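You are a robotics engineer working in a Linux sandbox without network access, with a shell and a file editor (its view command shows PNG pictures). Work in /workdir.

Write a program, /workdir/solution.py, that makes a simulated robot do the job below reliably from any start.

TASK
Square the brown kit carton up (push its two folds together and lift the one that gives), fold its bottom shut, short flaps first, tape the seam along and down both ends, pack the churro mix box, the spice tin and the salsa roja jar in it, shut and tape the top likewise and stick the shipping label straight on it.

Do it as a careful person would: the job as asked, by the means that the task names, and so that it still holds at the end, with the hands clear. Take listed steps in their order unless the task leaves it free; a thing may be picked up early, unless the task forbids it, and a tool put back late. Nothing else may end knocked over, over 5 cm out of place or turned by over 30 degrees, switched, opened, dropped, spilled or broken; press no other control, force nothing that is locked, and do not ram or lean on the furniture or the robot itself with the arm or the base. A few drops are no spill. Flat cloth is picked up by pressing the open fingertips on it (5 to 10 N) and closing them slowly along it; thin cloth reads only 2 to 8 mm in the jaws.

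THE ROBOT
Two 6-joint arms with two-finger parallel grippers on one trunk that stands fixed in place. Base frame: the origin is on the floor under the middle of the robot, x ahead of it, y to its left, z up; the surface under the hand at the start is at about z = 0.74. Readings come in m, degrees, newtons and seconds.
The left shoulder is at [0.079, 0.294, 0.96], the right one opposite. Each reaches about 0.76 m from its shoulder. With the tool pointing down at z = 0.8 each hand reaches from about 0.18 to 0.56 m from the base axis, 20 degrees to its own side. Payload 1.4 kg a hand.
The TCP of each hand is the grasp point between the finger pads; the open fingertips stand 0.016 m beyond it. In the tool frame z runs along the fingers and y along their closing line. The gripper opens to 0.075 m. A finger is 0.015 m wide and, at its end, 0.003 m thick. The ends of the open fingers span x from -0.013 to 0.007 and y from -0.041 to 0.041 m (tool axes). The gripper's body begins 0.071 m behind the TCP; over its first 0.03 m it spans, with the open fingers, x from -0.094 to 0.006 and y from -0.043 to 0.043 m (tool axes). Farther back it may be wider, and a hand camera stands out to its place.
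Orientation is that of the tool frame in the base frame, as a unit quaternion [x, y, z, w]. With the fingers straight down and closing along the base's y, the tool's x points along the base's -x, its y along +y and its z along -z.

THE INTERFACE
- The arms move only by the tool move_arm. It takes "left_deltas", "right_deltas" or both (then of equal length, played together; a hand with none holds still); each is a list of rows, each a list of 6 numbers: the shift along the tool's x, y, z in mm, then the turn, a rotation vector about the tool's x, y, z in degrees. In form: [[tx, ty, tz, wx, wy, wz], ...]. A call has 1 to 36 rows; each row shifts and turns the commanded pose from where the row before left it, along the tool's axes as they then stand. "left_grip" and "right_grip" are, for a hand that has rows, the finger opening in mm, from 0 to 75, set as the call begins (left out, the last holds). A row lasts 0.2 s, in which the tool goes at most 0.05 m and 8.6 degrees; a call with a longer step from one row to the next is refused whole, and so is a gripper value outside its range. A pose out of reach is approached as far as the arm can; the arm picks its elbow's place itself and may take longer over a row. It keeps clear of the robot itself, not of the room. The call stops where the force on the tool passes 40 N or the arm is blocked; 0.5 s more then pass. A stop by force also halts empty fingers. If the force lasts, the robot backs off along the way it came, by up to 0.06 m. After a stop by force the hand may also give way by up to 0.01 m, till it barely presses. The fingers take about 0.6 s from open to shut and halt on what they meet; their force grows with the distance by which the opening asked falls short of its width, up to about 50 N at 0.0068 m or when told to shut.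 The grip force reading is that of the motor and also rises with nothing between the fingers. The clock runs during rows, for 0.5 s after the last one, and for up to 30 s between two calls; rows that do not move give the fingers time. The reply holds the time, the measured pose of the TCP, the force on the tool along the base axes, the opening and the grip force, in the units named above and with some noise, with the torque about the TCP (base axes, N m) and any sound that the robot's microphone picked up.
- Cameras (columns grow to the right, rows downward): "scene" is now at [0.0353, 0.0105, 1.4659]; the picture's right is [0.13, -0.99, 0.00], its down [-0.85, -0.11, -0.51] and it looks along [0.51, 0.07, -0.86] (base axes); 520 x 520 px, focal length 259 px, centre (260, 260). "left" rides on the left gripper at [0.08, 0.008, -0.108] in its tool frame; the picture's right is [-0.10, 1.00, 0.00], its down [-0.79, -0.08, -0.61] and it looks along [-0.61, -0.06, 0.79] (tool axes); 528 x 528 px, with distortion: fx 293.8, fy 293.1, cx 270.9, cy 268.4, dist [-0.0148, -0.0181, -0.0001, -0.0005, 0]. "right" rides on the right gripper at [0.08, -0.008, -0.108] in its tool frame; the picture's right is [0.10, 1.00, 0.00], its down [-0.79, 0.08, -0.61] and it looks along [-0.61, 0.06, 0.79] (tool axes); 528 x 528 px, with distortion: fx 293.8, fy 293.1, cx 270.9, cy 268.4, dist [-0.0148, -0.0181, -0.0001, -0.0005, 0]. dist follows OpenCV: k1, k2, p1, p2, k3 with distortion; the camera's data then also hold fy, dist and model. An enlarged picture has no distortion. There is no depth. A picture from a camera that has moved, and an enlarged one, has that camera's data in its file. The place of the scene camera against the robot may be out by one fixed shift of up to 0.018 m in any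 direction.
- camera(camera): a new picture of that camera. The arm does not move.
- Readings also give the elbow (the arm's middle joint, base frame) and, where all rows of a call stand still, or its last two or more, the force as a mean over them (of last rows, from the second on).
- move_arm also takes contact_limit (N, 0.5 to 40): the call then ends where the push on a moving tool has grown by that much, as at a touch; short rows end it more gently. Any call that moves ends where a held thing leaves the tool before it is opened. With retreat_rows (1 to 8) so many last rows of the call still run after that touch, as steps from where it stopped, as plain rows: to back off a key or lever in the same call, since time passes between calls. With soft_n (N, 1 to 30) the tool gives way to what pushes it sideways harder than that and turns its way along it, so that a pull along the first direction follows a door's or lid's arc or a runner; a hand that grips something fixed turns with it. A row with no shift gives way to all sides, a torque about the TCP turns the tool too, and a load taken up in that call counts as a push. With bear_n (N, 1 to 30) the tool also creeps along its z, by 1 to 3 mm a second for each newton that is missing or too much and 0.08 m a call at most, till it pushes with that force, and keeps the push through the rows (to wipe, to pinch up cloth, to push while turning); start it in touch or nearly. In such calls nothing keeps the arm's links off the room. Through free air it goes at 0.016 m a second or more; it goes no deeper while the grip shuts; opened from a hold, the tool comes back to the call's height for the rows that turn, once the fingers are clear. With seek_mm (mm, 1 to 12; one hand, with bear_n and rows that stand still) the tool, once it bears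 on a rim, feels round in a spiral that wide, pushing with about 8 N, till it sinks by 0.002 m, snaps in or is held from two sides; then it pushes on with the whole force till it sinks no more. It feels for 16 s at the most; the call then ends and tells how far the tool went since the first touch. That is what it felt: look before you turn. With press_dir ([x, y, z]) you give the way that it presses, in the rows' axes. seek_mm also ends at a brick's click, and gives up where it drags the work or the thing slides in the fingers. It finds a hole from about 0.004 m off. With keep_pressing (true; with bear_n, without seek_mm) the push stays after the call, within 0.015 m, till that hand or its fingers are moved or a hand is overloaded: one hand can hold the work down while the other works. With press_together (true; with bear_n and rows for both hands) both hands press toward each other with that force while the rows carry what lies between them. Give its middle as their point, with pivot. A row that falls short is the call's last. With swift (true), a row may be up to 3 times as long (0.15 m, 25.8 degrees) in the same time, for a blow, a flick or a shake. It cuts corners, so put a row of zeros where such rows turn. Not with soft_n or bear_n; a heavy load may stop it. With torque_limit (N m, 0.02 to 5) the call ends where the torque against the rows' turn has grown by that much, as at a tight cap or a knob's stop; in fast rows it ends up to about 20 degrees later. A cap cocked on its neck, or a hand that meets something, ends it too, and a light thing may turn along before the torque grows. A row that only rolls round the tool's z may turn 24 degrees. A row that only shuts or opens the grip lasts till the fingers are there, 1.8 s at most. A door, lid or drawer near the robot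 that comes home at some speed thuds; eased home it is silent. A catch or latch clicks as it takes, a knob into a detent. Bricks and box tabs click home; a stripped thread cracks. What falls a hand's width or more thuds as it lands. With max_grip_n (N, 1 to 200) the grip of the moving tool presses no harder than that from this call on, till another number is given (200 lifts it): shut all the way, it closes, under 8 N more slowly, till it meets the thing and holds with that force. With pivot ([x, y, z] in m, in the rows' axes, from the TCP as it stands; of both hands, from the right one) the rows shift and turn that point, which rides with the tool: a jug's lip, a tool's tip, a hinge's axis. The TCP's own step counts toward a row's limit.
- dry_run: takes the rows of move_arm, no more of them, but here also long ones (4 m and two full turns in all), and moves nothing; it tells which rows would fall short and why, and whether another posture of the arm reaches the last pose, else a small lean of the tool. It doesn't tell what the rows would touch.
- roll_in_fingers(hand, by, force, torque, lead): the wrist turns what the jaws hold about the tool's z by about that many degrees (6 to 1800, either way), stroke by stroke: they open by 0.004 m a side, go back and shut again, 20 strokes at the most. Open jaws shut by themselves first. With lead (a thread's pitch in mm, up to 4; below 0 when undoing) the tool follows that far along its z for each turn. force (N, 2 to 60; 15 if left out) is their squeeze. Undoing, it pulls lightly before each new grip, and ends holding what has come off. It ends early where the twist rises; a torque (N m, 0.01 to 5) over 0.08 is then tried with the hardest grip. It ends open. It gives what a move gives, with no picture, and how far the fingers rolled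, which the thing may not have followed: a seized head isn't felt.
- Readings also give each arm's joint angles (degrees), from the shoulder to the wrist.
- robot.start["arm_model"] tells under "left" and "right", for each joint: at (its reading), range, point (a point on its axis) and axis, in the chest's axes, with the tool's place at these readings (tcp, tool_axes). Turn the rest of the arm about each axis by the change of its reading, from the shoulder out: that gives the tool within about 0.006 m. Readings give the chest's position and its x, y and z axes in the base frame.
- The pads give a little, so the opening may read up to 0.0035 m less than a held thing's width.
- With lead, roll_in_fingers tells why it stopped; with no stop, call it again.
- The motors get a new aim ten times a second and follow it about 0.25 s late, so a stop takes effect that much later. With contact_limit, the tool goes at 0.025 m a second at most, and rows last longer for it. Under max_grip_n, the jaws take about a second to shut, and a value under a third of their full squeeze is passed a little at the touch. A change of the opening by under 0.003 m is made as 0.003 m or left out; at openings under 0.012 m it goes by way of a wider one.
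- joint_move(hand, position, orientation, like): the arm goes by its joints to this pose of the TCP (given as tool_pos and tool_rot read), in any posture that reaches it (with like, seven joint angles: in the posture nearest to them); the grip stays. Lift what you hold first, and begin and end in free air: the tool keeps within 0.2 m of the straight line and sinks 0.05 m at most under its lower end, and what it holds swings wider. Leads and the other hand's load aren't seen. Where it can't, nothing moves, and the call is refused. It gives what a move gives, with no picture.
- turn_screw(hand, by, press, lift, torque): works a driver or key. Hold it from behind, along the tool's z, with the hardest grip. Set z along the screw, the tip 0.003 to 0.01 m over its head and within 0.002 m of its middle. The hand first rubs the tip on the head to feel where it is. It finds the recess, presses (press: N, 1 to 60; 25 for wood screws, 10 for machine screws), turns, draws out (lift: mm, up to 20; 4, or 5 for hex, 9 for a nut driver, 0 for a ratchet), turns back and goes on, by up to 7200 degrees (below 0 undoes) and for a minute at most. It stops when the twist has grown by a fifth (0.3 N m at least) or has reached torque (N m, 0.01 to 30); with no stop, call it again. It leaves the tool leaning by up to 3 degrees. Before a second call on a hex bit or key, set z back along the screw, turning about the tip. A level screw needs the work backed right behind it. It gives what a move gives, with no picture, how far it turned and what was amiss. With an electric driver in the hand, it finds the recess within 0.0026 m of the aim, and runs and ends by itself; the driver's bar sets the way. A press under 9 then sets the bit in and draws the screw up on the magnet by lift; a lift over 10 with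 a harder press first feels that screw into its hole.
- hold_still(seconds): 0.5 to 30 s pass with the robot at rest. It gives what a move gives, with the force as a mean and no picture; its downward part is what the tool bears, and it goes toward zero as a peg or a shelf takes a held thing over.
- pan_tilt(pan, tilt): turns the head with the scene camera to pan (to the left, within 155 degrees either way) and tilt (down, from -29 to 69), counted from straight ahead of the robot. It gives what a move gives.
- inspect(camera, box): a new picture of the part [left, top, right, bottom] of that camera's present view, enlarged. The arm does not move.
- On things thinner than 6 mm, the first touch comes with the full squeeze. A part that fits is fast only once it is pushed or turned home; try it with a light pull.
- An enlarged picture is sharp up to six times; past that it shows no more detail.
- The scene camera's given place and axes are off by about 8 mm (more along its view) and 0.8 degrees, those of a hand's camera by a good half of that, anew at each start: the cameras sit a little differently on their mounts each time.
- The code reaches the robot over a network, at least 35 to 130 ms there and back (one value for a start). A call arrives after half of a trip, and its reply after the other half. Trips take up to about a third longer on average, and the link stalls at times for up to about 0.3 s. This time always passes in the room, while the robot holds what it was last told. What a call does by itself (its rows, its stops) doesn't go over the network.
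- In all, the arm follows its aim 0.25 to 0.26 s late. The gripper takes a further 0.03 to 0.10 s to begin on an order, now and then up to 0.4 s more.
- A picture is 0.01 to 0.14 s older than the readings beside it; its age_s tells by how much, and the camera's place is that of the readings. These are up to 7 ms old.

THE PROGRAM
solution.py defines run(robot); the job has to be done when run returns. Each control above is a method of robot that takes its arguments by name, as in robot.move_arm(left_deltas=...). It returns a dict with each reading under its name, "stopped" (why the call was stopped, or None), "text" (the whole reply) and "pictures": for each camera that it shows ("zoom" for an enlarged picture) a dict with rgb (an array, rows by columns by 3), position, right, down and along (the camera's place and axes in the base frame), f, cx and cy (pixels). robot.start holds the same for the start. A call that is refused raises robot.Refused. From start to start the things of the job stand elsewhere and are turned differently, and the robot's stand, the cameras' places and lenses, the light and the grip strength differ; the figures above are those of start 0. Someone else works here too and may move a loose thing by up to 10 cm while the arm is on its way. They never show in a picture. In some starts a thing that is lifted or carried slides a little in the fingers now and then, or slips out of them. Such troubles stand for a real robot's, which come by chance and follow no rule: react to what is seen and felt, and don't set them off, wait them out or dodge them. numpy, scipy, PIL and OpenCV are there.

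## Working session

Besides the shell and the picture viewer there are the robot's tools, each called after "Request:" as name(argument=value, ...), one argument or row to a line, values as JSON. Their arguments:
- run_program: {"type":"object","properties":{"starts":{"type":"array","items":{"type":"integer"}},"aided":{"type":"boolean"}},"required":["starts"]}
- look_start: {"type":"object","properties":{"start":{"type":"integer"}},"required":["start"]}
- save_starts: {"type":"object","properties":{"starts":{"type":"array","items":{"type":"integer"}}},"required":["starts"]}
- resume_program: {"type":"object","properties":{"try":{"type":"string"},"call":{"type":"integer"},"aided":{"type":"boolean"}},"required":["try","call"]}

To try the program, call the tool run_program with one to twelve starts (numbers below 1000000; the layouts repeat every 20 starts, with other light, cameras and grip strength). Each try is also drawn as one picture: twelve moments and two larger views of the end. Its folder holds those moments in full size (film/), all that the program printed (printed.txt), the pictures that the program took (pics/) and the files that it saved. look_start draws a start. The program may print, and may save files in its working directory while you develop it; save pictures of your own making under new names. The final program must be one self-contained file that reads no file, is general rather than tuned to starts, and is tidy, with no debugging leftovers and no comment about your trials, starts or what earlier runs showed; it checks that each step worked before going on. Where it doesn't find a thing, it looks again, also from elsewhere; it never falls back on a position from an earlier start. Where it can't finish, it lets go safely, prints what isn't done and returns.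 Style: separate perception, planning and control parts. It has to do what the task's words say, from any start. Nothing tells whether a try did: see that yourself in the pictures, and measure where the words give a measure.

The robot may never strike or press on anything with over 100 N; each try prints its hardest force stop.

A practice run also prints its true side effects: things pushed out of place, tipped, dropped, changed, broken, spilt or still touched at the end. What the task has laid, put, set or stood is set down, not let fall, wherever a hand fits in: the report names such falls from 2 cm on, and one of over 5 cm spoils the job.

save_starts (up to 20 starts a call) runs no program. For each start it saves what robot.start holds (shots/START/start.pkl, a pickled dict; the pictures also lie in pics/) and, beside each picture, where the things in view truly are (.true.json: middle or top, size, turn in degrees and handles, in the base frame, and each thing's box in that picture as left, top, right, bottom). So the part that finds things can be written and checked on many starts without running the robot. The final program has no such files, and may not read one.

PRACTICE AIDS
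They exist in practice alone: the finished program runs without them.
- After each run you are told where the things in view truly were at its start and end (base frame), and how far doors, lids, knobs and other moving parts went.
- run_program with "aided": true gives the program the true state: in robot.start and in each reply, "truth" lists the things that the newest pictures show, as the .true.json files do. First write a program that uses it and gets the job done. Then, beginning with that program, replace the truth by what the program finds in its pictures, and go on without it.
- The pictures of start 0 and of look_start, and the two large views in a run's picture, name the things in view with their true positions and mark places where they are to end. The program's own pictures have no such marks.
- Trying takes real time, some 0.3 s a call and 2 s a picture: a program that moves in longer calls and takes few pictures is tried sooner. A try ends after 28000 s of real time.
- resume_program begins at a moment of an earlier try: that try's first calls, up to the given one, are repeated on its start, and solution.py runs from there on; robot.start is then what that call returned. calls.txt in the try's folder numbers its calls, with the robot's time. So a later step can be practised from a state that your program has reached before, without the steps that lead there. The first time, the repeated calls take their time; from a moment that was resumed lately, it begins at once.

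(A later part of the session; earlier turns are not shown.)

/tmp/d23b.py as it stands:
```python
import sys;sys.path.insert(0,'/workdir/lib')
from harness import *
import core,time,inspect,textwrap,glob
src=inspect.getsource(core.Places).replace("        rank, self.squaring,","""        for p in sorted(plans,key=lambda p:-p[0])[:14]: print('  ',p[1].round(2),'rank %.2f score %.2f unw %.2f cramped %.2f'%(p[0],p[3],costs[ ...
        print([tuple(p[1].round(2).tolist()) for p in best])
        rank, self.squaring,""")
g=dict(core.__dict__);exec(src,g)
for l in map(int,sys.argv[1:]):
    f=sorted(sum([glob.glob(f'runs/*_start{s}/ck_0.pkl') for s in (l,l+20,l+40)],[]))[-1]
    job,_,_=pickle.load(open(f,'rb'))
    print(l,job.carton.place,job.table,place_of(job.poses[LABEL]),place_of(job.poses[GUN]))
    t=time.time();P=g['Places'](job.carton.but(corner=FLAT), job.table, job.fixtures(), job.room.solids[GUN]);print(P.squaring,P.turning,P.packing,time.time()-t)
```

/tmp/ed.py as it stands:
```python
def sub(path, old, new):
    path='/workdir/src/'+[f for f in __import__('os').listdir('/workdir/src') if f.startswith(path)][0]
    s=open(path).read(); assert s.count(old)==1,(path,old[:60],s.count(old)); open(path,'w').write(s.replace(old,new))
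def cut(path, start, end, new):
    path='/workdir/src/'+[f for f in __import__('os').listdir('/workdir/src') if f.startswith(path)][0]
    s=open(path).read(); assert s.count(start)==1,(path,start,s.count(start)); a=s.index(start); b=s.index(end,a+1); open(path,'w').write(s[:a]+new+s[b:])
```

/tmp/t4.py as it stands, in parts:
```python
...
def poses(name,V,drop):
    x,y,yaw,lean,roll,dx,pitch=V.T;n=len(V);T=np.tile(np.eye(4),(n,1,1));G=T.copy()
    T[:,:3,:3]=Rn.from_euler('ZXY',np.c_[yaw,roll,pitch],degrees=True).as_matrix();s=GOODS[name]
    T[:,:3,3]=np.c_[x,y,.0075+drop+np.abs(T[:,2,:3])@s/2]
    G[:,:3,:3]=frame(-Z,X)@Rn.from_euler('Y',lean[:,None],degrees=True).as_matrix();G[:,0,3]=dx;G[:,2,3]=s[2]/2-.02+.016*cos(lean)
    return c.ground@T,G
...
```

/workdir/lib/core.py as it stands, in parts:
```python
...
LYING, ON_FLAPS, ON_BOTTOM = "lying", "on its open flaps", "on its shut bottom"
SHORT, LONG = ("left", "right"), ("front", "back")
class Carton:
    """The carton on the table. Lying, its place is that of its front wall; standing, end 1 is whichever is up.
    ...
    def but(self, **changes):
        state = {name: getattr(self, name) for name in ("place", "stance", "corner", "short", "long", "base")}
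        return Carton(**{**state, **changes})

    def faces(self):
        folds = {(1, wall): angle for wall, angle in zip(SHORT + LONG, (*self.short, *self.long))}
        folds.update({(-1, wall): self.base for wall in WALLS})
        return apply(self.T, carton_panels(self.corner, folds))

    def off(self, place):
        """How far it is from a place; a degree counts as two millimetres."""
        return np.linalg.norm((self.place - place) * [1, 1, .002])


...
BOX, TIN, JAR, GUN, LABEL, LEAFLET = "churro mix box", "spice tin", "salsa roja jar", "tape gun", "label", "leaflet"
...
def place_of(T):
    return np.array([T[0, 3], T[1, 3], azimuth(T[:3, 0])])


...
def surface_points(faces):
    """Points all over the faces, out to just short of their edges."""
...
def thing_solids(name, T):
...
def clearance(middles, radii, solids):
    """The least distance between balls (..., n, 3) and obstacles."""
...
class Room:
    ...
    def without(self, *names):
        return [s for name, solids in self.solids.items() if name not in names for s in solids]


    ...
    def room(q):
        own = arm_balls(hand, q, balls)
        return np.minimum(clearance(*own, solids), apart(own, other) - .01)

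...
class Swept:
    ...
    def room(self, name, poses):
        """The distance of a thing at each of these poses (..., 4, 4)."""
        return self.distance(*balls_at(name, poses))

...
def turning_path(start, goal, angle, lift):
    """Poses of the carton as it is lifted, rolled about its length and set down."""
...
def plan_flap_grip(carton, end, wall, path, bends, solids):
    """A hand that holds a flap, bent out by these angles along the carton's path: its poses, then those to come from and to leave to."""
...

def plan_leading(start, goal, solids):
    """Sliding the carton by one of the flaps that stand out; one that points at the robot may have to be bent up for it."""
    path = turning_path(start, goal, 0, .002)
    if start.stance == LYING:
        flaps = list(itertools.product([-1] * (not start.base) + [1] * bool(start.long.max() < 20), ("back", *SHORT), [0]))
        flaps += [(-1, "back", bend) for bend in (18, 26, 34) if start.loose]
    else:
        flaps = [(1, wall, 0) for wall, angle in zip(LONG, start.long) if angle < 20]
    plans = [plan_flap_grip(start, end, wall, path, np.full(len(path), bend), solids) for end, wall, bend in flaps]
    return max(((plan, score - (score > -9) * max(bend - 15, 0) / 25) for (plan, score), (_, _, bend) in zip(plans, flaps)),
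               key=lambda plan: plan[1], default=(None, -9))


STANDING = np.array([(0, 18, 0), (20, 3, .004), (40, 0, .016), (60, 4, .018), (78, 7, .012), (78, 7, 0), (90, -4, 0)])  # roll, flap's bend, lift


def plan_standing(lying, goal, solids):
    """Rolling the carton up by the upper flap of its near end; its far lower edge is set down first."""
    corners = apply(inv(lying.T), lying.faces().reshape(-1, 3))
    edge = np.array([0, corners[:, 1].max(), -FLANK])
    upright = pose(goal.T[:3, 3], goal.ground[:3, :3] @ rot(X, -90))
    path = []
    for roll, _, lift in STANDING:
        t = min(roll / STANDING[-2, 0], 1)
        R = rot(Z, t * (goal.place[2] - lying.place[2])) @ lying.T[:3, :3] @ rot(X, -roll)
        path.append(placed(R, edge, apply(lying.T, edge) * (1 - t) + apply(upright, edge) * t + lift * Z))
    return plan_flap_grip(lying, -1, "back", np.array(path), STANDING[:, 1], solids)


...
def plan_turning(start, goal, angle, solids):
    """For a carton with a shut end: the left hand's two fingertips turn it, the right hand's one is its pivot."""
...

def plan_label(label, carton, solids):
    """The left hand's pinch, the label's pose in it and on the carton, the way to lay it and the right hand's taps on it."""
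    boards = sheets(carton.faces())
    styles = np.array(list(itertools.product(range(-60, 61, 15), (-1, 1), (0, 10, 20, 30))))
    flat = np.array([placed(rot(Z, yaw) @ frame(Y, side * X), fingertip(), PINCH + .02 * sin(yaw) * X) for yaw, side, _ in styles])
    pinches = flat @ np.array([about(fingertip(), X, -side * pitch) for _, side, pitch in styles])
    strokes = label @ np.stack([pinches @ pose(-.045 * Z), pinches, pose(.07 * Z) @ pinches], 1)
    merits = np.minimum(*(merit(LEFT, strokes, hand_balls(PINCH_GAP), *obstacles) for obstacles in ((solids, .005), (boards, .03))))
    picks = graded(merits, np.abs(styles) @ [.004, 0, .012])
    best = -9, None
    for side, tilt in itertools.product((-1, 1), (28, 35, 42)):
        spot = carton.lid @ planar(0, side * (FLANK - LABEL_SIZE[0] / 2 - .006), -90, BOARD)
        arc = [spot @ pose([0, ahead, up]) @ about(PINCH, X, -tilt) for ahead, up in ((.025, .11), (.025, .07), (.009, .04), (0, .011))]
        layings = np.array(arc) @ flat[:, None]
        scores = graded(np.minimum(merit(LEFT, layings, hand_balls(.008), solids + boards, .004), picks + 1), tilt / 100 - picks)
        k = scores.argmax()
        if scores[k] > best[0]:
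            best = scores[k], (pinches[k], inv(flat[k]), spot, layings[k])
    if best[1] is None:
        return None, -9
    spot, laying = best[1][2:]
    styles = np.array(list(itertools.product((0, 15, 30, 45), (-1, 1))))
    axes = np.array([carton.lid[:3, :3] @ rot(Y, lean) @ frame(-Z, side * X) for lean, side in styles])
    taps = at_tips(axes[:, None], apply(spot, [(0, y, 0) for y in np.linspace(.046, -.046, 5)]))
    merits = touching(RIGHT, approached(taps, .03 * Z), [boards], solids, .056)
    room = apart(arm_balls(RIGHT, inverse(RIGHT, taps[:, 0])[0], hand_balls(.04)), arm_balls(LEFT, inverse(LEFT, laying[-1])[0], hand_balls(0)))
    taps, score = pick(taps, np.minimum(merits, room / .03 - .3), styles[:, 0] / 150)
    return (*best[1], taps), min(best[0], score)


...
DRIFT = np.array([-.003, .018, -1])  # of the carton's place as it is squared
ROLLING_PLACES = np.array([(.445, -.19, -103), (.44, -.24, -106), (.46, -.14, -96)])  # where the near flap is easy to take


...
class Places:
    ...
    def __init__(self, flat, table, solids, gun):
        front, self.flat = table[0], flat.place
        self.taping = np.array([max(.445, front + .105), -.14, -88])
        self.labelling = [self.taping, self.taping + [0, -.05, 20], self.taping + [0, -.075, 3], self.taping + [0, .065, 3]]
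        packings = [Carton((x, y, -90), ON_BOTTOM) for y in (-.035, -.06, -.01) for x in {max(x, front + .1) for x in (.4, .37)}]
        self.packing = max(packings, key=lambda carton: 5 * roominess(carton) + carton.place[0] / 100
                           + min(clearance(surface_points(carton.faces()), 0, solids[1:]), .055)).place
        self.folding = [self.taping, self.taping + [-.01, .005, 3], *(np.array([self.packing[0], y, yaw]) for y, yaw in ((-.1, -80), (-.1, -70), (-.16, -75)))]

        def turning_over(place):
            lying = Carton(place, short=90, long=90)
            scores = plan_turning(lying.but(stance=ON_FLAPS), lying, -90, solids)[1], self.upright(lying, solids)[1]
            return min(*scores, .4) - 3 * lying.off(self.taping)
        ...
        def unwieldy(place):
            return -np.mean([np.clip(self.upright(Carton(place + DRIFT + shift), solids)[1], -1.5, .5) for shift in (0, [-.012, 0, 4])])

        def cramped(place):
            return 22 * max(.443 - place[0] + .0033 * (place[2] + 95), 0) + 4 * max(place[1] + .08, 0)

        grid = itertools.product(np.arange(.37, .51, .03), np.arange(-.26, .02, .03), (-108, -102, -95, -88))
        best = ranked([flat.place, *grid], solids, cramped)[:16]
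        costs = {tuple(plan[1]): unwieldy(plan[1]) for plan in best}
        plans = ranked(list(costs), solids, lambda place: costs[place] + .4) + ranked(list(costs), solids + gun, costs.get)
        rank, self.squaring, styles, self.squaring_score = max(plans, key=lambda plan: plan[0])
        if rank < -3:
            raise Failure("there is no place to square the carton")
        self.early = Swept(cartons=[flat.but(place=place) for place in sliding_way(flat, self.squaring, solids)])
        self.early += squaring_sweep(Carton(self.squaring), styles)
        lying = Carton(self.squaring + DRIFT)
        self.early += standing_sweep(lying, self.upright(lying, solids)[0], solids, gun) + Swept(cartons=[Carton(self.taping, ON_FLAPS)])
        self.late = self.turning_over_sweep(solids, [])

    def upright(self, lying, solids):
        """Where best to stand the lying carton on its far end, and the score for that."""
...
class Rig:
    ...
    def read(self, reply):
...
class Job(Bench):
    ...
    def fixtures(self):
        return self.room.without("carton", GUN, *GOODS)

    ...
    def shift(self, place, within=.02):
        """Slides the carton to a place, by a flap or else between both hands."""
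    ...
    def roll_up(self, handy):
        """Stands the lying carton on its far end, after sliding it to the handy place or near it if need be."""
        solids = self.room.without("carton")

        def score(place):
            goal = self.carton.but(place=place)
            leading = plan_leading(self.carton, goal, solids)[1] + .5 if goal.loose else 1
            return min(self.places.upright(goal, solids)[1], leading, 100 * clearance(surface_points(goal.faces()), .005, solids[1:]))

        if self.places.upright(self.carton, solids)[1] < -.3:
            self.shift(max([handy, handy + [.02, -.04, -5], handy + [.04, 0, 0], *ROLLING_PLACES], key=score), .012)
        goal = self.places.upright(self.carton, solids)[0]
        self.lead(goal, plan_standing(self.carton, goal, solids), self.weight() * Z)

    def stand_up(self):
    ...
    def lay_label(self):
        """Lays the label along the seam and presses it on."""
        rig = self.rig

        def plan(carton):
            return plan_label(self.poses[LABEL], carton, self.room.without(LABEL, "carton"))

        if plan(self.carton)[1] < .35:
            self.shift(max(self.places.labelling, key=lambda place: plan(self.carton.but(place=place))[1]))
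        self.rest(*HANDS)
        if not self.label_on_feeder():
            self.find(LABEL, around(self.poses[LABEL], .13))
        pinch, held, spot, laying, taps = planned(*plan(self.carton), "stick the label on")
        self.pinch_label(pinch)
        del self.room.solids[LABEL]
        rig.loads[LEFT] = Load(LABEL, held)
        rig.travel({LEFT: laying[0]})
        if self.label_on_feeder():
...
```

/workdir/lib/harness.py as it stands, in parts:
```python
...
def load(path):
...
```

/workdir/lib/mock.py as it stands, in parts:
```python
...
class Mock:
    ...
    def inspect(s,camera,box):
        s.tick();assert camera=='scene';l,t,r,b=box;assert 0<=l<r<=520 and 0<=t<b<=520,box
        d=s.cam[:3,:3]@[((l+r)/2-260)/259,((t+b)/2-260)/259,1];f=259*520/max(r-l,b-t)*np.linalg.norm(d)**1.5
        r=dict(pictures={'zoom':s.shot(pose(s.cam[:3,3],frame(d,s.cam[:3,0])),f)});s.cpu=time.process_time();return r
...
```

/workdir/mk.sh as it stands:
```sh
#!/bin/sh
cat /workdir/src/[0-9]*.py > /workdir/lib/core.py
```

```bash
cd /workdir; cat > /tmp/e4.py <<'E'
exec(open('/tmp/ed.py').read())
cut('54','def plan_leading(start, goal, solids):','STANDING = ','''def plan_leading(start, goal, solids):
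    """Sliding the carton by one of the flaps that stand out."""
    path = turning_path(start, goal, 0, .002)
    if start.stance == LYING:
        flaps = itertools.product([-1] * (not start.base) + [1] * bool(start.long.max() < 20), ("back", *SHORT))
    else:
        flaps = [(1, wall) for wall, angle in zip(LONG, start.long) if angle < 20]
    return max((plan_flap_grip(start, *flap, path, np.zeros(len(path)), solids) for flap in flaps),
               key=lambda plan: plan[1], default=(None, -9))


''')
sub('54','''STANDING = np.array([(0, 18, 0), (20, 3, .004), (40, 0, .016), (60, 4, .018), (78, 7, .012), (78, 7, 0), (90, -4, 0)])  # roll, flap's bend, lift
''','''STANDING = np.array([(0, 0, 0), (20, 3, .004), (40, 0, .016), (60, 4, .018), (78, 7, .012), (78, 7, 0), (90, -4, 0)])  # roll, flap's bend, lift
FIRST_BENDS = (18, 0), (26, 4), (34, 10)  # of the flap as it is taken, and how much of that stays
''')
sub('54','''    return plan_flap_grip(lying, -1, "back", np.array(path), STANDING[:, 1], solids)
''','''    for bend, lasting in FIRST_BENDS:
        plan, score = plan_flap_grip(lying, -1, "back", np.array(path), np.r_[bend, STANDING[1:, 1] + lasting], solids)
        if score > -9:
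            return plan, score - .6 * (lasting > 0) - .07 * lasting
    return plan, score
''')
sub('80','''        if self.places.upright(self.carton, solids)[1] < -.3:
            self.shift(max([handy, handy + [.02, -.04, -5], handy + [.04, 0, 0], *ROLLING_PLACES], key=score), .012)
''','''        if self.places.upright(self.carton, solids)[1] < -.3:
            with contextlib.suppress(NoWay):
                self.shift(max(handy + np.array([(0, 0, 0), (.02, -.04, -5), (.04, -.08, -5), (.04, 0, 0)]), key=score), .012)
''')
sub('58','''ROLLING_PLACES = np.array([(.445, -.19, -103), (.44, -.24, -106), (.46, -.14, -96)])  # where the near flap is easy to take
''','')
E
python /tmp/e4.py; ./mk.sh; export OMP_NUM_THREADS=1; (python /tmp/d23b.py 3 > /tmp/a.txt & python /tmp/d23b.py 8 > /tmp/b.txt; wait); cat /tmp/a.txt /tmp/b.txt | grep -v "^\[("; cat > /tmp/d23f.py <<'E'
import sys;sys.path.insert(0,'/workdir/lib')
from harness import *
import core,time
job,_,_=pickle.load(open('runs/063_start23/ck_1.pkl','rb'))
P=job.places;solids=job.fixtures()
t=time.time()
for yaw in (-106,-96,-86):
  for x in (.36,.38,.4):
    row=[]
    for y in (-.22,-.16,-.09):
        g,s=P.upright(Carton((x,y,yaw)),solids)
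        row.append('%5.2f %s|'%(s,g.place[1:]))
    print(yaw,x,' '.join(row),'%.0f'%(time.time()-t),flush=True)
E
python /tmp/d23f.py
```

```text
3 [  0.375  -0.149 -61.955] (np.float64(0.20000000000000004), np.float64(0.3500000000000012), np.float64(-0.8899999999999999)) [  0.528   0.071 -70.705] [  0.352  -0.602 -13.676]
   [   0.43   -0.26 -102.  ] rank 0.06 score 0.96 unw 0.18 cramped 0.00
   [  0.37  -0.11 -95.  ] rank -0.06 score 1.66 unw 1.50 cramped 1.61
   [  0.4  -0.2 -95. ] rank -0.07 score 1.53 unw 0.97 cramped 0.95
   [   0.4    -0.23 -102.  ] rank -0.10 score 1.29 unw 0.72 cramped 0.44
   [   0.37   -0.17 -102.  ] rank -0.18 score 1.33 unw 1.29 cramped 1.10
   [   0.4    -0.26 -102.  ] rank -0.21 score 1.53 unw 1.03 cramped 0.44
   [   0.4    -0.26 -108.  ] rank -0.25 score 1.31 unw 0.84 cramped 0.00
   [   0.37   -0.2  -102.  ] rank -0.27 score 1.66 unw 1.29 cramped 1.10
   [  0.4   -0.14 -88.  ] rank -0.28 score 1.53 unw 1.22 cramped 1.45
   [  0.37  -0.11 -95.  ] rank -0.34 score 1.78 unw 1.50 cramped 1.61
   [  0.37  -0.17 -95.  ] rank -0.34 score 1.37 unw 1.50 cramped 1.61
   [   0.37   -0.26 -102.  ] rank -0.34 score 1.66 unw 1.30 cramped 1.10
   [  0.4   -0.17 -88.  ] rank -0.35 score 1.53 unw 1.29 cramped 1.45
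   [  0.37  -0.17 -95.  ] rank -0.38 score 1.73 unw 1.50 cramped 1.61
[   0.43   -0.26 -102.  ] [  0.415  -0.19  -95.   ] [  0.37  -0.06 -90.  ] 69.95964765548706
8 [  0.511  -0.251 -90.949] (np.float64(0.2600000000000001), np.float64(0.245000000000001), np.float64(-0.955)) [  0.592  -0.054 -89.302] [ 0.368 -0.63   0.69 ]
   [   0.4    -0.11 -102.  ] rank 0.60 score 1.85 unw 0.88 cramped 0.44
   [   0.4   -0.2 -102. ] rank 0.58 score 1.81 unw 0.94 cramped 0.44
   [   0.43   -0.23 -102.  ] rank 0.57 score 1.31 unw 0.11 cramped 0.00
   [   0.4   -0.2 -108. ] rank 0.55 score 1.66 unw 0.82 cramped 0.00
   [   0.4    -0.14 -102.  ] rank 0.52 score 1.75 unw 0.89 cramped 0.44
   [   0.43   -0.26 -102.  ] rank 0.51 score 1.31 unw 0.18 cramped 0.00
   [   0.4    -0.17 -102.  ] rank 0.43 score 1.63 unw 0.89 cramped 0.44
   [   0.4    -0.11 -108.  ] rank 0.37 score 1.57 unw 0.82 cramped 0.00
   [   0.4    -0.14 -108.  ] rank 0.30 score 1.46 unw 0.82 cramped 0.00
   [   0.4    -0.08 -108.  ] rank 0.26 score 1.55 unw 0.88 cramped 0.00
   [   0.4    -0.14 -102.  ] rank 0.24 score 1.87 unw 0.89 cramped 0.44
   [   0.4    -0.11 -102.  ] rank 0.20 score 1.85 unw 0.88 cramped 0.44
   [   0.4   -0.2 -102. ] rank 0.18 score 1.81 unw 0.94 cramped 0.44
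   [   0.4    -0.17 -102.  ] rank 0.16 score 1.76 unw 0.89 cramped 0.44
[   0.4    -0.11 -102.  ] [  0.445  -0.14  -88.   ] [  0.4    -0.035 -90.   ] 55.93156814575195
-106 0.36 -1.08 [ -0.04 -78.  ]| -1.08 [ -0.04 -78.  ]| -1.16 [ -0.04 -78.  ]| 8
-106 0.38 -1.27 [ -0.1 -80. ]| -1.27 [ -0.1 -80. ]| -1.27 [ -0.1 -80. ]| 11
-106 0.4 -0.44 [ -0.16 -75.  ]|  0.05 [ -0.1 -80. ]| -0.09 [ -0.05 -68.  ]| 15
-96 0.36 -9.00 [ -0.14 -88.  ]| -1.86 [ -0.1 -80. ]| -1.86 [ -0.1 -80. ]| 21
-96 0.38 -1.85 [ -0.1 -80. ]| -1.10 [ -0.1 -80. ]| -1.08 [ -0.1 -80. ]| 28
-96 0.4 -1.26 [ -0.1 -80. ]| -1.24 [ -0.1 -80. ]| -1.17 [ -0.1 -80. ]| 33
-86 0.36 -9.00 [ -0.14 -88.  ]| -9.00 [ -0.14 -88.  ]| -9.00 [ -0.14 -88.  ]| 40
-86 0.38 -9.00 [ -0.14 -88.  ]| -9.00 [ -0.14 -88.  ]| -1.82 [ -0.1 -80. ]| 46
-86 0.4 -9.00 [ -0.14 -88.  ]| -2.00 [ -0.1 -80. ]| -0.93 [ -0.1 -80. ]| 54
```

```bash
cd /workdir; cat > /tmp/e5.py <<'E'
exec(open('/tmp/ed.py').read())
sub('58','return -np.mean([np.clip(self.upright(Carton(place + DRIFT + shift), solids)[1], -1.5, .5) for shift in (0, [-.012, 0, 4])])','return -1.2 * np.mean([np.clip(self.upright(Carton(place + DRIFT + shift), solids)[1], -2.5, .4) for shift in (0, [-.012, 0, 4])])')
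sub('58','if rank < -3:','if rank < -5:')
E
python /tmp/e5.py; ./mk.sh; sed -n '/DONE 8/,$p' runs/063_start38/log.txt | cut -c1-200 | grep -v "^  " | head; cat > /tmp/d38.py <<'E'
import sys;sys.path.insert(0,'/workdir/lib')
from harness import *
import core,time,inspect
job,_,_=pickle.load(open('runs/063_start38/ck_8.pkl','rb'))
c=job.carton;P=job.places
print('carton',c.place,'table',job.table)
for n,T in job.poses.items(): print(n,place_of(T).round(3))
solids=job.room.without(LABEL,'carton')
src=inspect.getsource(core.plan_label).replace("    best = -9, None","    print('   picks',picks.max().round(2),(picks>-9).sum(),styles[picks>-9].tolist())\n    best = -9, None").replace("    spot, laying = best","    print('   lay',best[0])\n    spot, laying = best")
g=dict(core.__dict__);exec(src,g)
for p in [c.place,*P.labelling]:
    print(p,g['plan_label'](job.poses[LABEL],c.but(place=p),solids)[1])
E
python /tmp/d38.py
```

```text
[650 1164s] DONE 8 shutting and taping its top
[653 1169s]  confirm label True [626 19 -71] [6 -6 -1]
[653 1169s] FAIL whole/stick_label/lay_label/planned there is no way to stick the label on
[655 1170s]  see whole/recover 0.71 on its sh [446 -145 -90] c87 [90 90 90 90] err [4 -7 -0] c88 [90 90 90 92]
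[656 1170s]  confirm label True [626 19 -71] [6 -6 -1]
[656 1170s] FAIL whole/stick_label/lay_label/planned there is no way to stick the label on
[658 1173s]  see whole/recover 0.74 on its sh [446 -145 -90] c88 [90 90 90 90] err [4 -7 -0] c88 [90 90 90 92]
[659 1173s]  confirm label True [626 19 -71] [6 -6 -1]
[659 1173s] FAIL whole/stick_label/lay_label/planned there is no way to stick the label on
[661 1176s]  see whole/recover 0.80 on its sh [446 -145 -90] c87 [90 90 90 90] err [4 -7 -0] c88 [90 90 90 92]
carton [  0.446  -0.145 -90.168] table (np.float64(0.2650000000000001), np.float64(0.30000000000000115), np.float64(-0.9049999999999999))
churro mix box [   0.367    0.205 -119.745]
spice tin [  0.441   0.187 -58.945]
salsa roja jar [  0.493   0.255 -83.484]
tape gun [ 0.378 -0.71  31.827]
label [  0.624   0.018 -71.154]
   picks 0.12 7 [[-60, -1, 10], [-60, -1, 20], [-60, -1, 30], [-45, 1, 20], [-45, 1, 30], [-30, 1, 30], [-15, 1, 30]]
[  0.446  -0.145 -90.168] -9
   picks -0.01 7 [[-60, -1, 10], [-60, -1, 20], [-60, -1, 30], [-45, 1, 20], [-45, 1, 30], [-30, 1, 30], [-15, 1, 30]]
   lay -0.1539412263038522
[  0.445  -0.14  -88.   ] -0.1539412263038522
   picks 0.52 12 [[-60, -1, 10], [-60, -1, 20], [-60, -1, 30], [-45, -1, 10], [-45, -1, 20], [-45, -1, 30], [-45, 1, 20], [-45, 1, 30], [-30, 1, 10], [-30, 1, 20], [-30, 1, 30], [-15, 1, 30]]
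   lay -0.1539412263038522
[  0.445  -0.19  -68.   ] -0.1539412263038522
   picks 0.67 20 [[-60, -1, 10], [-60, -1, 20], [-60, -1, 30], [-45, -1, 10], [-45, -1, 20], [-45, -1, 30], [-45, 1, 20], [-45, 1, 30], [-30, -1, 10], [-30, -1, 20], [-30, -1, 30], [-30, 1, 10], [-30, 1, 20], [-30, 1, 30], [-15, -1, 0], [-15, -1, 10], [-15, -1, 20], [-15, -1, 30], [-15, 1, 20], [-15, 1, 30]]
[  0.445  -0.215 -85.   ] -9
   picks -9.0 0 []
[  0.445  -0.075 -85.   ] -9
```

```bash
cd /workdir; cat > /tmp/d38b.py <<'E'
import sys;sys.path.insert(0,'/workdir/lib')
from harness import *
import core,time,inspect
job,_,_=pickle.load(open('runs/063_start38/ck_8.pkl','rb'))
c=job.carton;P=job.places
solids=job.room.without(LABEL,'carton')
t=time.time()
for yaw in (-100,-88,-72,-56):
  for x in (.38,.41,.445):
    row=[]
    for y in (-.24,-.19,-.14,-.09):
        g=c.but(place=(x,y,yaw));s=plan_label(job.poses[LABEL],g,solids)[1]
        row.append('%5.2f/%5.2f'%(s,plan_turning(c,g,0,job.room.without('carton'))[1] if s>-9 else -9))
    print(yaw,x,'  '.join(row),'%.0f'%(time.time()-t),flush=True)
E
python /tmp/d38b.py; python - <<'E'
import sys;sys.path.insert(0,'/workdir/lib')
from harness import *
import glob
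for l in range(20):
    f=sorted(sum([glob.glob(f'/workdir/runs/*_start{s}/ck_0.pkl') for s in (l,l+20,l+40)],[]))[-1]
    job,_,_=pickle.load(open(f,'rb'));print(l,place_of(job.poses[LABEL]).round(3),np.round(job.table,2))
E
```

```text
-100 0.38 -9.00/-9.00  -9.00/-9.00  -0.15/ 0.32  -9.00/-9.00 1
-100 0.41 -9.00/-9.00  -9.00/-9.00  -9.00/-9.00  -9.00/-9.00 1
-100 0.445 -9.00/-9.00  -9.00/-9.00  -9.00/-9.00  -9.00/-9.00 2
-88 0.38  0.70/ 0.45  -0.10/ 0.36  -0.15/ 0.33  -9.00/-9.00 3
-88 0.41  0.00/ 0.45  -0.15/ 0.45  -0.15/ 0.45  -9.00/-9.00 5
-88 0.445 -0.29/ 0.45  -9.00/-9.00  -0.15/ 0.45  -9.00/-9.00 6
-72 0.38  0.82/ 0.04   0.88/ 0.04   0.47/ 0.04  -0.15/ 0.04 8
-72 0.41  0.76/ 0.12  -0.01/ 0.09  -0.15/ 0.04  -9.00/-9.00 9
-72 0.445  0.76/ 0.12  -0.15/ 0.12  -9.00/-9.00  -9.00/-9.00 10
-56 0.38  0.82/ 0.04   0.82/ 0.04   0.36/ 0.04  -0.15/ 0.04 12
-56 0.41  0.82/ 0.04   0.46/ 0.04  -0.15/ 0.04  -9.00/-9.00 14
-56 0.445  0.86/ 0.04   0.42/ 0.04  -0.15/ 0.04  -9.00/-9.00 15
0 [  0.589   0.168 -98.326] [ 0.22  0.49 -0.71]
1 [  0.607   0.086 -77.706] [ 0.25  0.41 -0.83]
2 [  0.604   0.075 -89.576] [ 0.3   0.35 -0.85]
3 [  0.528   0.071 -70.705] [ 0.2   0.35 -0.89]
4 [  0.571   0.189 -96.038] [ 0.21  0.51 -0.73]
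5 [  0.704   0.003 -63.07 ] [ 0.37  0.31 -0.9 ]
6 [  0.675   0.083 -94.53 ] [ 0.36  0.36 -0.87]
7 [   0.621    0.146 -116.164] [ 0.26  0.45 -0.75]
8 [  0.592  -0.054 -89.302] [ 0.26  0.25 -0.96]
9 [  0.619   0.051 -92.722] [ 0.26  0.35 -0.85]
10 [   0.494    0.179 -125.188] [ 0.2   0.44 -0.76]
11 [  0.639   0.02  -74.637] [ 0.3   0.29 -0.9 ]
12 [  0.539   0.149 -63.144] [ 0.26  0.38 -0.85]
13 [  0.62   0.16 -90.87] [ 0.26  0.44 -0.75]
14 [  0.634   0.03  -85.638] [ 0.3   0.36 -0.84]
15 [  0.485   0.277 -86.626] [ 0.25  0.45 -0.75]
16 [  0.656   0.181 -89.58 ] [ 0.36  0.45 -0.75]
17 [  0.613   0.218 -90.334] [ 0.31  0.49 -0.7 ]
18 [  0.624   0.018 -71.154] [ 0.27  0.3  -0.9 ]
19 [  0.557   0.183 -77.263] [ 0.22  0.44 -0.75]
```

```bash
cd /workdir; cat > /tmp/e6.py <<'E'
exec(open('/tmp/ed.py').read())
sub('58','''        self.labelling = [self.taping, self.taping + [0, -.05, 20], self.taping + [0, -.075, 3], self.taping + [0, .065, 3]]
''','''        self.labelling = np.array(list(itertools.product({max(x, front + .105) for x in (.38, .41, .445)}, (-.24, -.19, -.14, -.075), (-88, -74))))
''')
sub('80','''        if plan(self.carton)[1] < .35:
            self.shift(max(self.places.labelling, key=lambda place: plan(self.carton.but(place=place))[1]))
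''','''        def score(place):
            goal, solids = self.carton.but(place=place), self.room.without("carton")
            room = clearance(surface_points(goal.faces()), .02, solids[1:] + thing_solids(GUN, self.homes[GUN]))
            return min(plan(goal)[1], plan_turning(self.carton, goal, 0, solids)[1] + .5, 40 * room, .7) - self.carton.off(place)

        if plan(self.carton)[1] < .35:
            best = max(self.places.labelling, key=score)
            if score(best) > plan(self.carton)[1]:
                self.shift(best, .012)
''')
E
python /tmp/e6.py; ./mk.sh; grep -n "homes" src/*.py; W=220 ./tt 063 38 384 390; cat src/70_bench.py
```

```text
src/70_bench.py:27:        self.poses, self.homes = {}, {}
src/70_bench.py:172:                self.homes.setdefault(name, self.poses[name])
src/80_job.py:97:        home = self.homes.get(GUN)
src/80_job.py:573:            room = clearance(surface_points(goal.faces()), .02, solids[1:] + thing_solids(GUN, self.homes[GUN]))
384 take/travel/grip L lag[3 -2 -1] F[-1 1 1] w75 | [485 -26 792] -89 90 c87 [-1 -0 1 1]  
385 take/travel/drive L lag[5 1 2] F[0 -0 1] w75 | [485 -26 792] -89 90 c87 [-1 -0 1 1]  
389 take/drive L lag[0 0 0] F[0 1 0] w75 | [485 -26 792] -89 90 c87 [-1 -0 1 1]  ROW 5 (left hand): the force on the tool passed its limit at 40 N (the readings are from after the stop)
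390 relax/drive L lag[-0 0 0] F[-1 1 0] w75 R lag[0 0 0] F[0 0 0] w70 | [485 -26 792] -89 90 c87 [-1 -0 1 1]  


# ======================================================================================
# Control: keeping track of the things on the table, and carrying them
# ======================================================================================

SURE, LIKELY = .4, .3  # the least fits at which a thing counts as seen
NEAR, FAR = (.02, .02, 8), (.12, .12, 30)


class NoWay(Failure):
    """No plan was found, so nothing has moved."""


def planned(plan, score, what):
    if score <= -9:
        raise NoWay(f"there is no way to {what}")
    return plan


class Bench:
    def __init__(self, robot):
        self.room = Room()
        self.rig = Rig(robot, self.room)
        self.table = None
        self.carton = None
        self.poses, self.homes = {}, {}
        self.packed = {}  # poses in the carton
        self.fallen = {}  # the poses at which things have slipped out of the fingers

    def rest(self, *hands):
        goals = {hand: rest_pose(hand) for hand in hands if gap(self.rig.tool(hand), rest_pose(hand))[0] > .04}
        if goals:
            self.rig.travel(goals)

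    def idle_hands(self):
        return [hand for hand in HANDS if self.rig.idle(hand)]

    def overview(self):
        return [self.rig.view("scene", CORNERS * [.3, .24, .04] + [.5, y, TABLE + .04]) for y in (.25, -.17, -.6)]

    def survey(self):
        """Finds all things and calibrates the arms and cameras on them."""
        rig, room = self.rig, self.room
        room.solids["unknown"] = UNKNOWN
        rig.face_table()
        rig.travel({hand: rest_pose(hand) for hand in HANDS}, dict.fromkeys(HANDS, OPEN))
        views = self.overview()
        self.table, (carton, fit) = find_table(views), find_flat_carton(views)
        if fit < .15:
            raise Failure("the flat carton is not to be seen")
        carton = carton.place
        found = {name: find_thing(views, name, whereabouts(name, carton, self.table)) for name in SHAPES}
        looks = [look_poses(hand, apply(planar(*carton, TABLE), [.075 - .11 * SIDE[hand], 0, 0]), room.without(), 5)
                 for hand in HANDS]
        for poses in zip(*looks):
            rig.travel(dict(zip(HANDS, poses)))
            views += [rig.view(hand) for hand in HANDS]
        calibration, carton, places, share = calibrate(views, carton, {n: p for n, (p, q) in found.items() if q > SURE})
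        if share < .6:
            raise Failure("the cameras do not agree on the things' places")
        rig.recalibrate(calibration)
        self.table = find_table(views[:3])
        room.solids[LEAFLET] = leaflet_solids(find_leaflet(views[:3], carton)[0])
        self.note_carton(Carton(carton, corner=FLAT))
        self.poses = {}
        for name, place in places.items():
            self.confirm(name, views, resting(name, *place))
        for name in sorted(set(SHAPES) - set(self.poses)):
            self.find(name, whereabouts(name, carton, self.table), views)
        del room.solids["unknown"]

    def note(self, name, T):
        self.poses[name], self.room.solids[name] = T, thing_solids(name, T)
        if name == LABEL:
            self.room.solids["feeder"] = [solid(T, FEEDER_SIZE, FEEDER_MIDDLE)]

    def note_carton(self, carton):
        self.carton, self.room.solids["carton"] = carton, sheets(carton.faces())

    def look_from(self, hand, target):
        rig = self.rig
        rig.travel({hand: look_poses(hand, target, self.room.without(), 1, rig.body(OTHER[hand]))[0]}, {hand: OPEN})
        return rig.view(hand)

    def sight_carton(self, *guesses, hand=None):
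        """The best fit of the carton in a new view, near the guesses or else far around them; the first is favoured."""
        middle = self.carton.T[:3, 3]
        views = [self.look_from(hand, middle) if hand else self.rig.view("scene", middle + CORNERS * [.2, .25, .1])]
        fits = [fit_carton(views, guess, NEAR) for guess in guesses]
        if max(fit for _, fit in fits) < .5:
            fits += [fit_carton(views, guess, FAR) for guess in guesses]
        carton, fit = fits[np.argmax([fit + .04 * (k % len(guesses) == 0) for k, (_, fit) in enumerate(fits)])]
        skews = (-7, 7) if fit < .5 and carton.loose and carton.corner > 70 else ()
        return max([(carton, fit)] + [fit_carton(views, carton.but(corner=carton.corner + skew), NEAR) for skew in skews],
                   key=lambda found: found[1])

    def see_carton(self, *other_guesses):
        """Measures the carton; if need be with the idle hands out of the way, and then with their cameras."""
        found = self.sight_carton(self.carton, *other_guesses)
        for hand in [None] * bool(self.idle_hands()) + self.idle_hands()[::-1]:
            if found[1] < SURE:
                self.rest(*set(self.idle_hands()) - {hand})
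                found = max(found, self.sight_carton(self.carton, *other_guesses, hand=hand), key=lambda found: found[1])
        if found[1] > LIKELY:
            self.note_carton(found[0])
        return found[1] > LIKELY

    def expect_carton(self):
        """Makes sure that the carton has stayed in its place while the hands came to it."""
        carton, fit = self.sight_carton(self.carton)
        if fit > SURE and carton.off(self.carton.place) > .016:
            self.note_carton(carton)
            raise Failure("the carton is not where it was")

    def confirm(self, name, views, T):
        """Whether the views show the thing about at this pose; if so, its true pose is noted."""
        lie = lie_of(name, T)
        place, fit = fit_thing(views, name, place_of(T), (.012, .012, 8), lie)
        if fit > SURE:
            self.note(name, resting(name, *place) @ lie)
        return fit > SURE

    def find(self, name, where=None, views=()):
        """Looks for a thing with the scene camera, then with the idle hands from above."""
        where = where or on_table(self.table)
        others = [apply(T, ROLL * (other == GUN)) for other, T in self.poses.items()
                  if other != name and other in self.room.solids]

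        def allowed(lie):
            def holds(x, y):
                inside = (np.abs(apply(inv(self.carton.ground), np.stack([x, y, 0 * x], -1))[..., :2]) < [END + .01, FLANK + .01]).all(-1)
                boxed = inside & (self.carton.stance != LYING and lie[2, 3] < .09)
                return np.all([where(x, y), ~boxed] + [np.hypot(x - p[0], y - p[1]) > .04 for p in others], 0)
            return holds

        if not views:
            self.rest(*self.idle_hands())
        views, lies = list(views) or self.overview(), [FLAT_LIE]
        hands = sorted(self.idle_hands(), reverse=name == GUN)
        lookouts = [(hand, (self.table[0] + depth, SIDE[hand] * y))
                    for hand in hands for depth, y in ((.15, .15), (.25, .05), (.15, .35 if hand == LEFT else .5))]
        if name in self.fallen:
            lies += fallen_lies(name) + [pose((self.carton.lid[2, 3] + BOARD - TABLE) * Z)] * int(self.carton.long.min() > 80)
            lookouts = [(hand, self.fallen[name][:2, 3]) for hand in hands[:1]] + lookouts
        for hand, target in [(None, None)] + lookouts:
            if hand:
                self.rest(*set(self.idle_hands()) - {hand})
                views.append(self.look_from(hand, np.array([*target, TABLE])))
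            place, fit, lie = max(((*find_thing(some, name, allowed(lie), lie), lie) for some in (views, views[-1:]) for lie in lies),
                                  key=lambda found: found[1] + .15 * (found[2] is FLAT_LIE))
            if fit > SURE:
                return self.note(name, resting(name, *place) @ lie)
        raise Failure(f"the {name} is not to be seen")

    def take(self, hand, name, grasp):
        """Picks a thing up; false, after a new look for it, if it is not where it was or is missed."""
        rig, believed = self.rig, self.poses[name]
        rig.travel({hand: backed(believed @ grasp, APPROACH)}, {hand: OPEN})
        if not self.confirm(name, [rig.view(hand)], believed):
            self.find(name)
            self.note(name, min(self.poses[name] @ symmetries(name), key=lambda T: gap(T, believed)[1]))
            if (np.array(gap(self.poses[name], believed)) > [.015, 16 if name == JAR else 10]).any():
                return False
            rig.travel({hand: backed(self.poses[name] @ grasp, APPROACH)}, {hand: OPEN})
        at = self.poses[name] @ grasp
        rig.stroke({hand: [backed(at, .045), at]}, wait=.2)
        if gap(rig.tool(hand), at)[0] < .012:
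            rig.grip({hand: 0}, max_grip_n=SQUEEZES[name])
            if abs(rig.widths[hand] - gripped_width(name, grasp[:3, 1])) < .006:
                del self.room.solids[name]
                self.homes.setdefault(name, self.poses[name])
                rig.loads[hand] = Load(name, inv(rig.tool(hand)) @ self.poses[name], WEIGHTS[name], ROLL * (name == GUN))
                rig.stroke({hand: [shifted(at, (.05 if name == GUN else .02) * Z)]})
                return True
        rig.grip({hand: OPEN}, max_grip_n=200)
        rig.stroke({hand: [backed(at, APPROACH)]})
        self.find(name)
        return False

    def put(self, hand, goal):
        """Sets what the hand holds down at the goal and backs away."""
        rig, load = self.rig, self.rig.loads[hand]
        at = goal @ inv(load.T)
        rig.travel({hand: shifted(at, (.04 if load.name == GUN else .02) * Z)})
        rig.stroke({hand: [shifted(at, -.002 * Z)]}, speed=.08)
        if not rig.holds(hand):
            raise Failure(f"the {load.name} has slipped out of the fingers")
        rig.loads[hand] = None
        rig.stroke({hand: [at]})
        rig.grip({hand: OPEN}, max_grip_n=200)
        self.note(load.name, resting(load.name, *place_of(rig.tool(hand) @ load.T)))
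        rig.stroke({hand: [backed(at, APPROACH)]}, speed=.2)
        if not self.confirm(load.name, [rig.view(hand)], self.poses[load.name]):
            self.find(load.name)

    def carry(self, name, choose, hands=HANDS):
        """Carries a thing to the best of the goals; choose() gives these and their costs."""
        for _ in range(3):
            hand, grasp, goal = plan_transfer(name, self.poses[name], *choose(), self.room.without(name), hands)
            self.rest(*set(self.idle_hands()) - {hand})
            if self.take(hand, name, grasp):
                return self.put(hand, goal)
        raise Failure(f"the {name} could not be picked up")

    def lay_flat(self, name):
        """Rolls a fallen thing back, a quarter turn at a time: it is let go where it tips the rest of the way."""
        def choose():
            quarters = quarters_rolled(self.poses[name])
            places = free_places(name, self.poses[name][:2, 3], self.table, self.room.without(name, "table"), Swept(cartons=[self.carton]))
            rolls = (-105, -112) if abs(quarters) == 2 else (28 * quarters, 38 * quarters)
            goals = [places @ pose(rise * Z) @ tipped(name, roll) for rise in (0, .013) for roll in rolls]
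            return np.concatenate(goals), np.concatenate([effort(places, self.poses[name]) + .15 * k for k in range(4)])

        for _ in range(4):
            if (np.array(gap(lie_of(name, self.poses[name]), FLAT_LIE)) < [.005, 5]).all():
                return
            self.carry(name, choose)
        raise Failure(f"the {name} does not lie as it should")

    def retrieve(self, name):
        """Sees to a thing that has slipped out of the fingers."""
        if name not in self.room.solids:
            T = inv(self.carton.ground) @ self.fallen[name]
            if name in GOODS and self.carton.stance == ON_BOTTOM and (np.abs(T[:2, 3]) < [END - .02, FLANK - .02]).all():
                self.packed[name] = resting_in(name, T)
                return
            self.find(name)
        self.lay_flat(name)

    def back_off(self):
        """Draws the hands back from whatever they touch, each the way that gains it most room."""
        rig, solids = self.rig, self.room.without()
        for hand in HANDS:
            if rig.loads[hand] and not rig.holds(hand):
                self.fallen[rig.loads[hand].name] = rig.tool(hand) @ rig.loads[hand].T
                rig.loads[hand] = None
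            if not rig.loads[hand] and rig.openings[hand] < rig.widths[hand] - .0015:
                rig.grip({hand: min(rig.widths[hand] + .015, OPEN)}, max_grip_n=200)
        with contextlib.suppress(Stopped):
            rig.relax()
        for hand in 4 * sorted(HANDS, key=lambda hand: bool(rig.loads[hand])):
            T = rig.tool(hand)
            ways = unit([Z, -T[:3, 2], Z - T[:3, 2], Z - T[:3, 2] + SIDE[hand] * Y - X, Z + SIDE[hand] * Y, Z + X])
            q, margin = inverse(hand, np.array([T] + [shifted(T, .04 * way) for way in ways]))
            body = arm_balls(hand, q, rig.balls(hand))
            rooms = np.minimum([clearance(*body, solids), apart(body, rig.body(OTHER[hand])) - .01], .04)
            gains = np.where(margin > 0, rooms.min(0) + rooms.sum(0), -1)
            if rooms[:, 0].min() < .025 and gains[1:].max() > -1:
                rig.stroke({hand: [shifted(T, .04 * ways[gains[1:].argmax()])]}, speed=.08, heedless=True)

    def let_go(self):
        """Frees the hands, sets down what they hold and takes them to their rests."""
        self.back_off()
        self.rest(*self.idle_hands())
        for hand in HANDS:
            load = self.rig.loads[hand]
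            if load and load.name != LABEL:
                self.put(hand, self.poses[load.name])
        self.rest(*HANDS)
```

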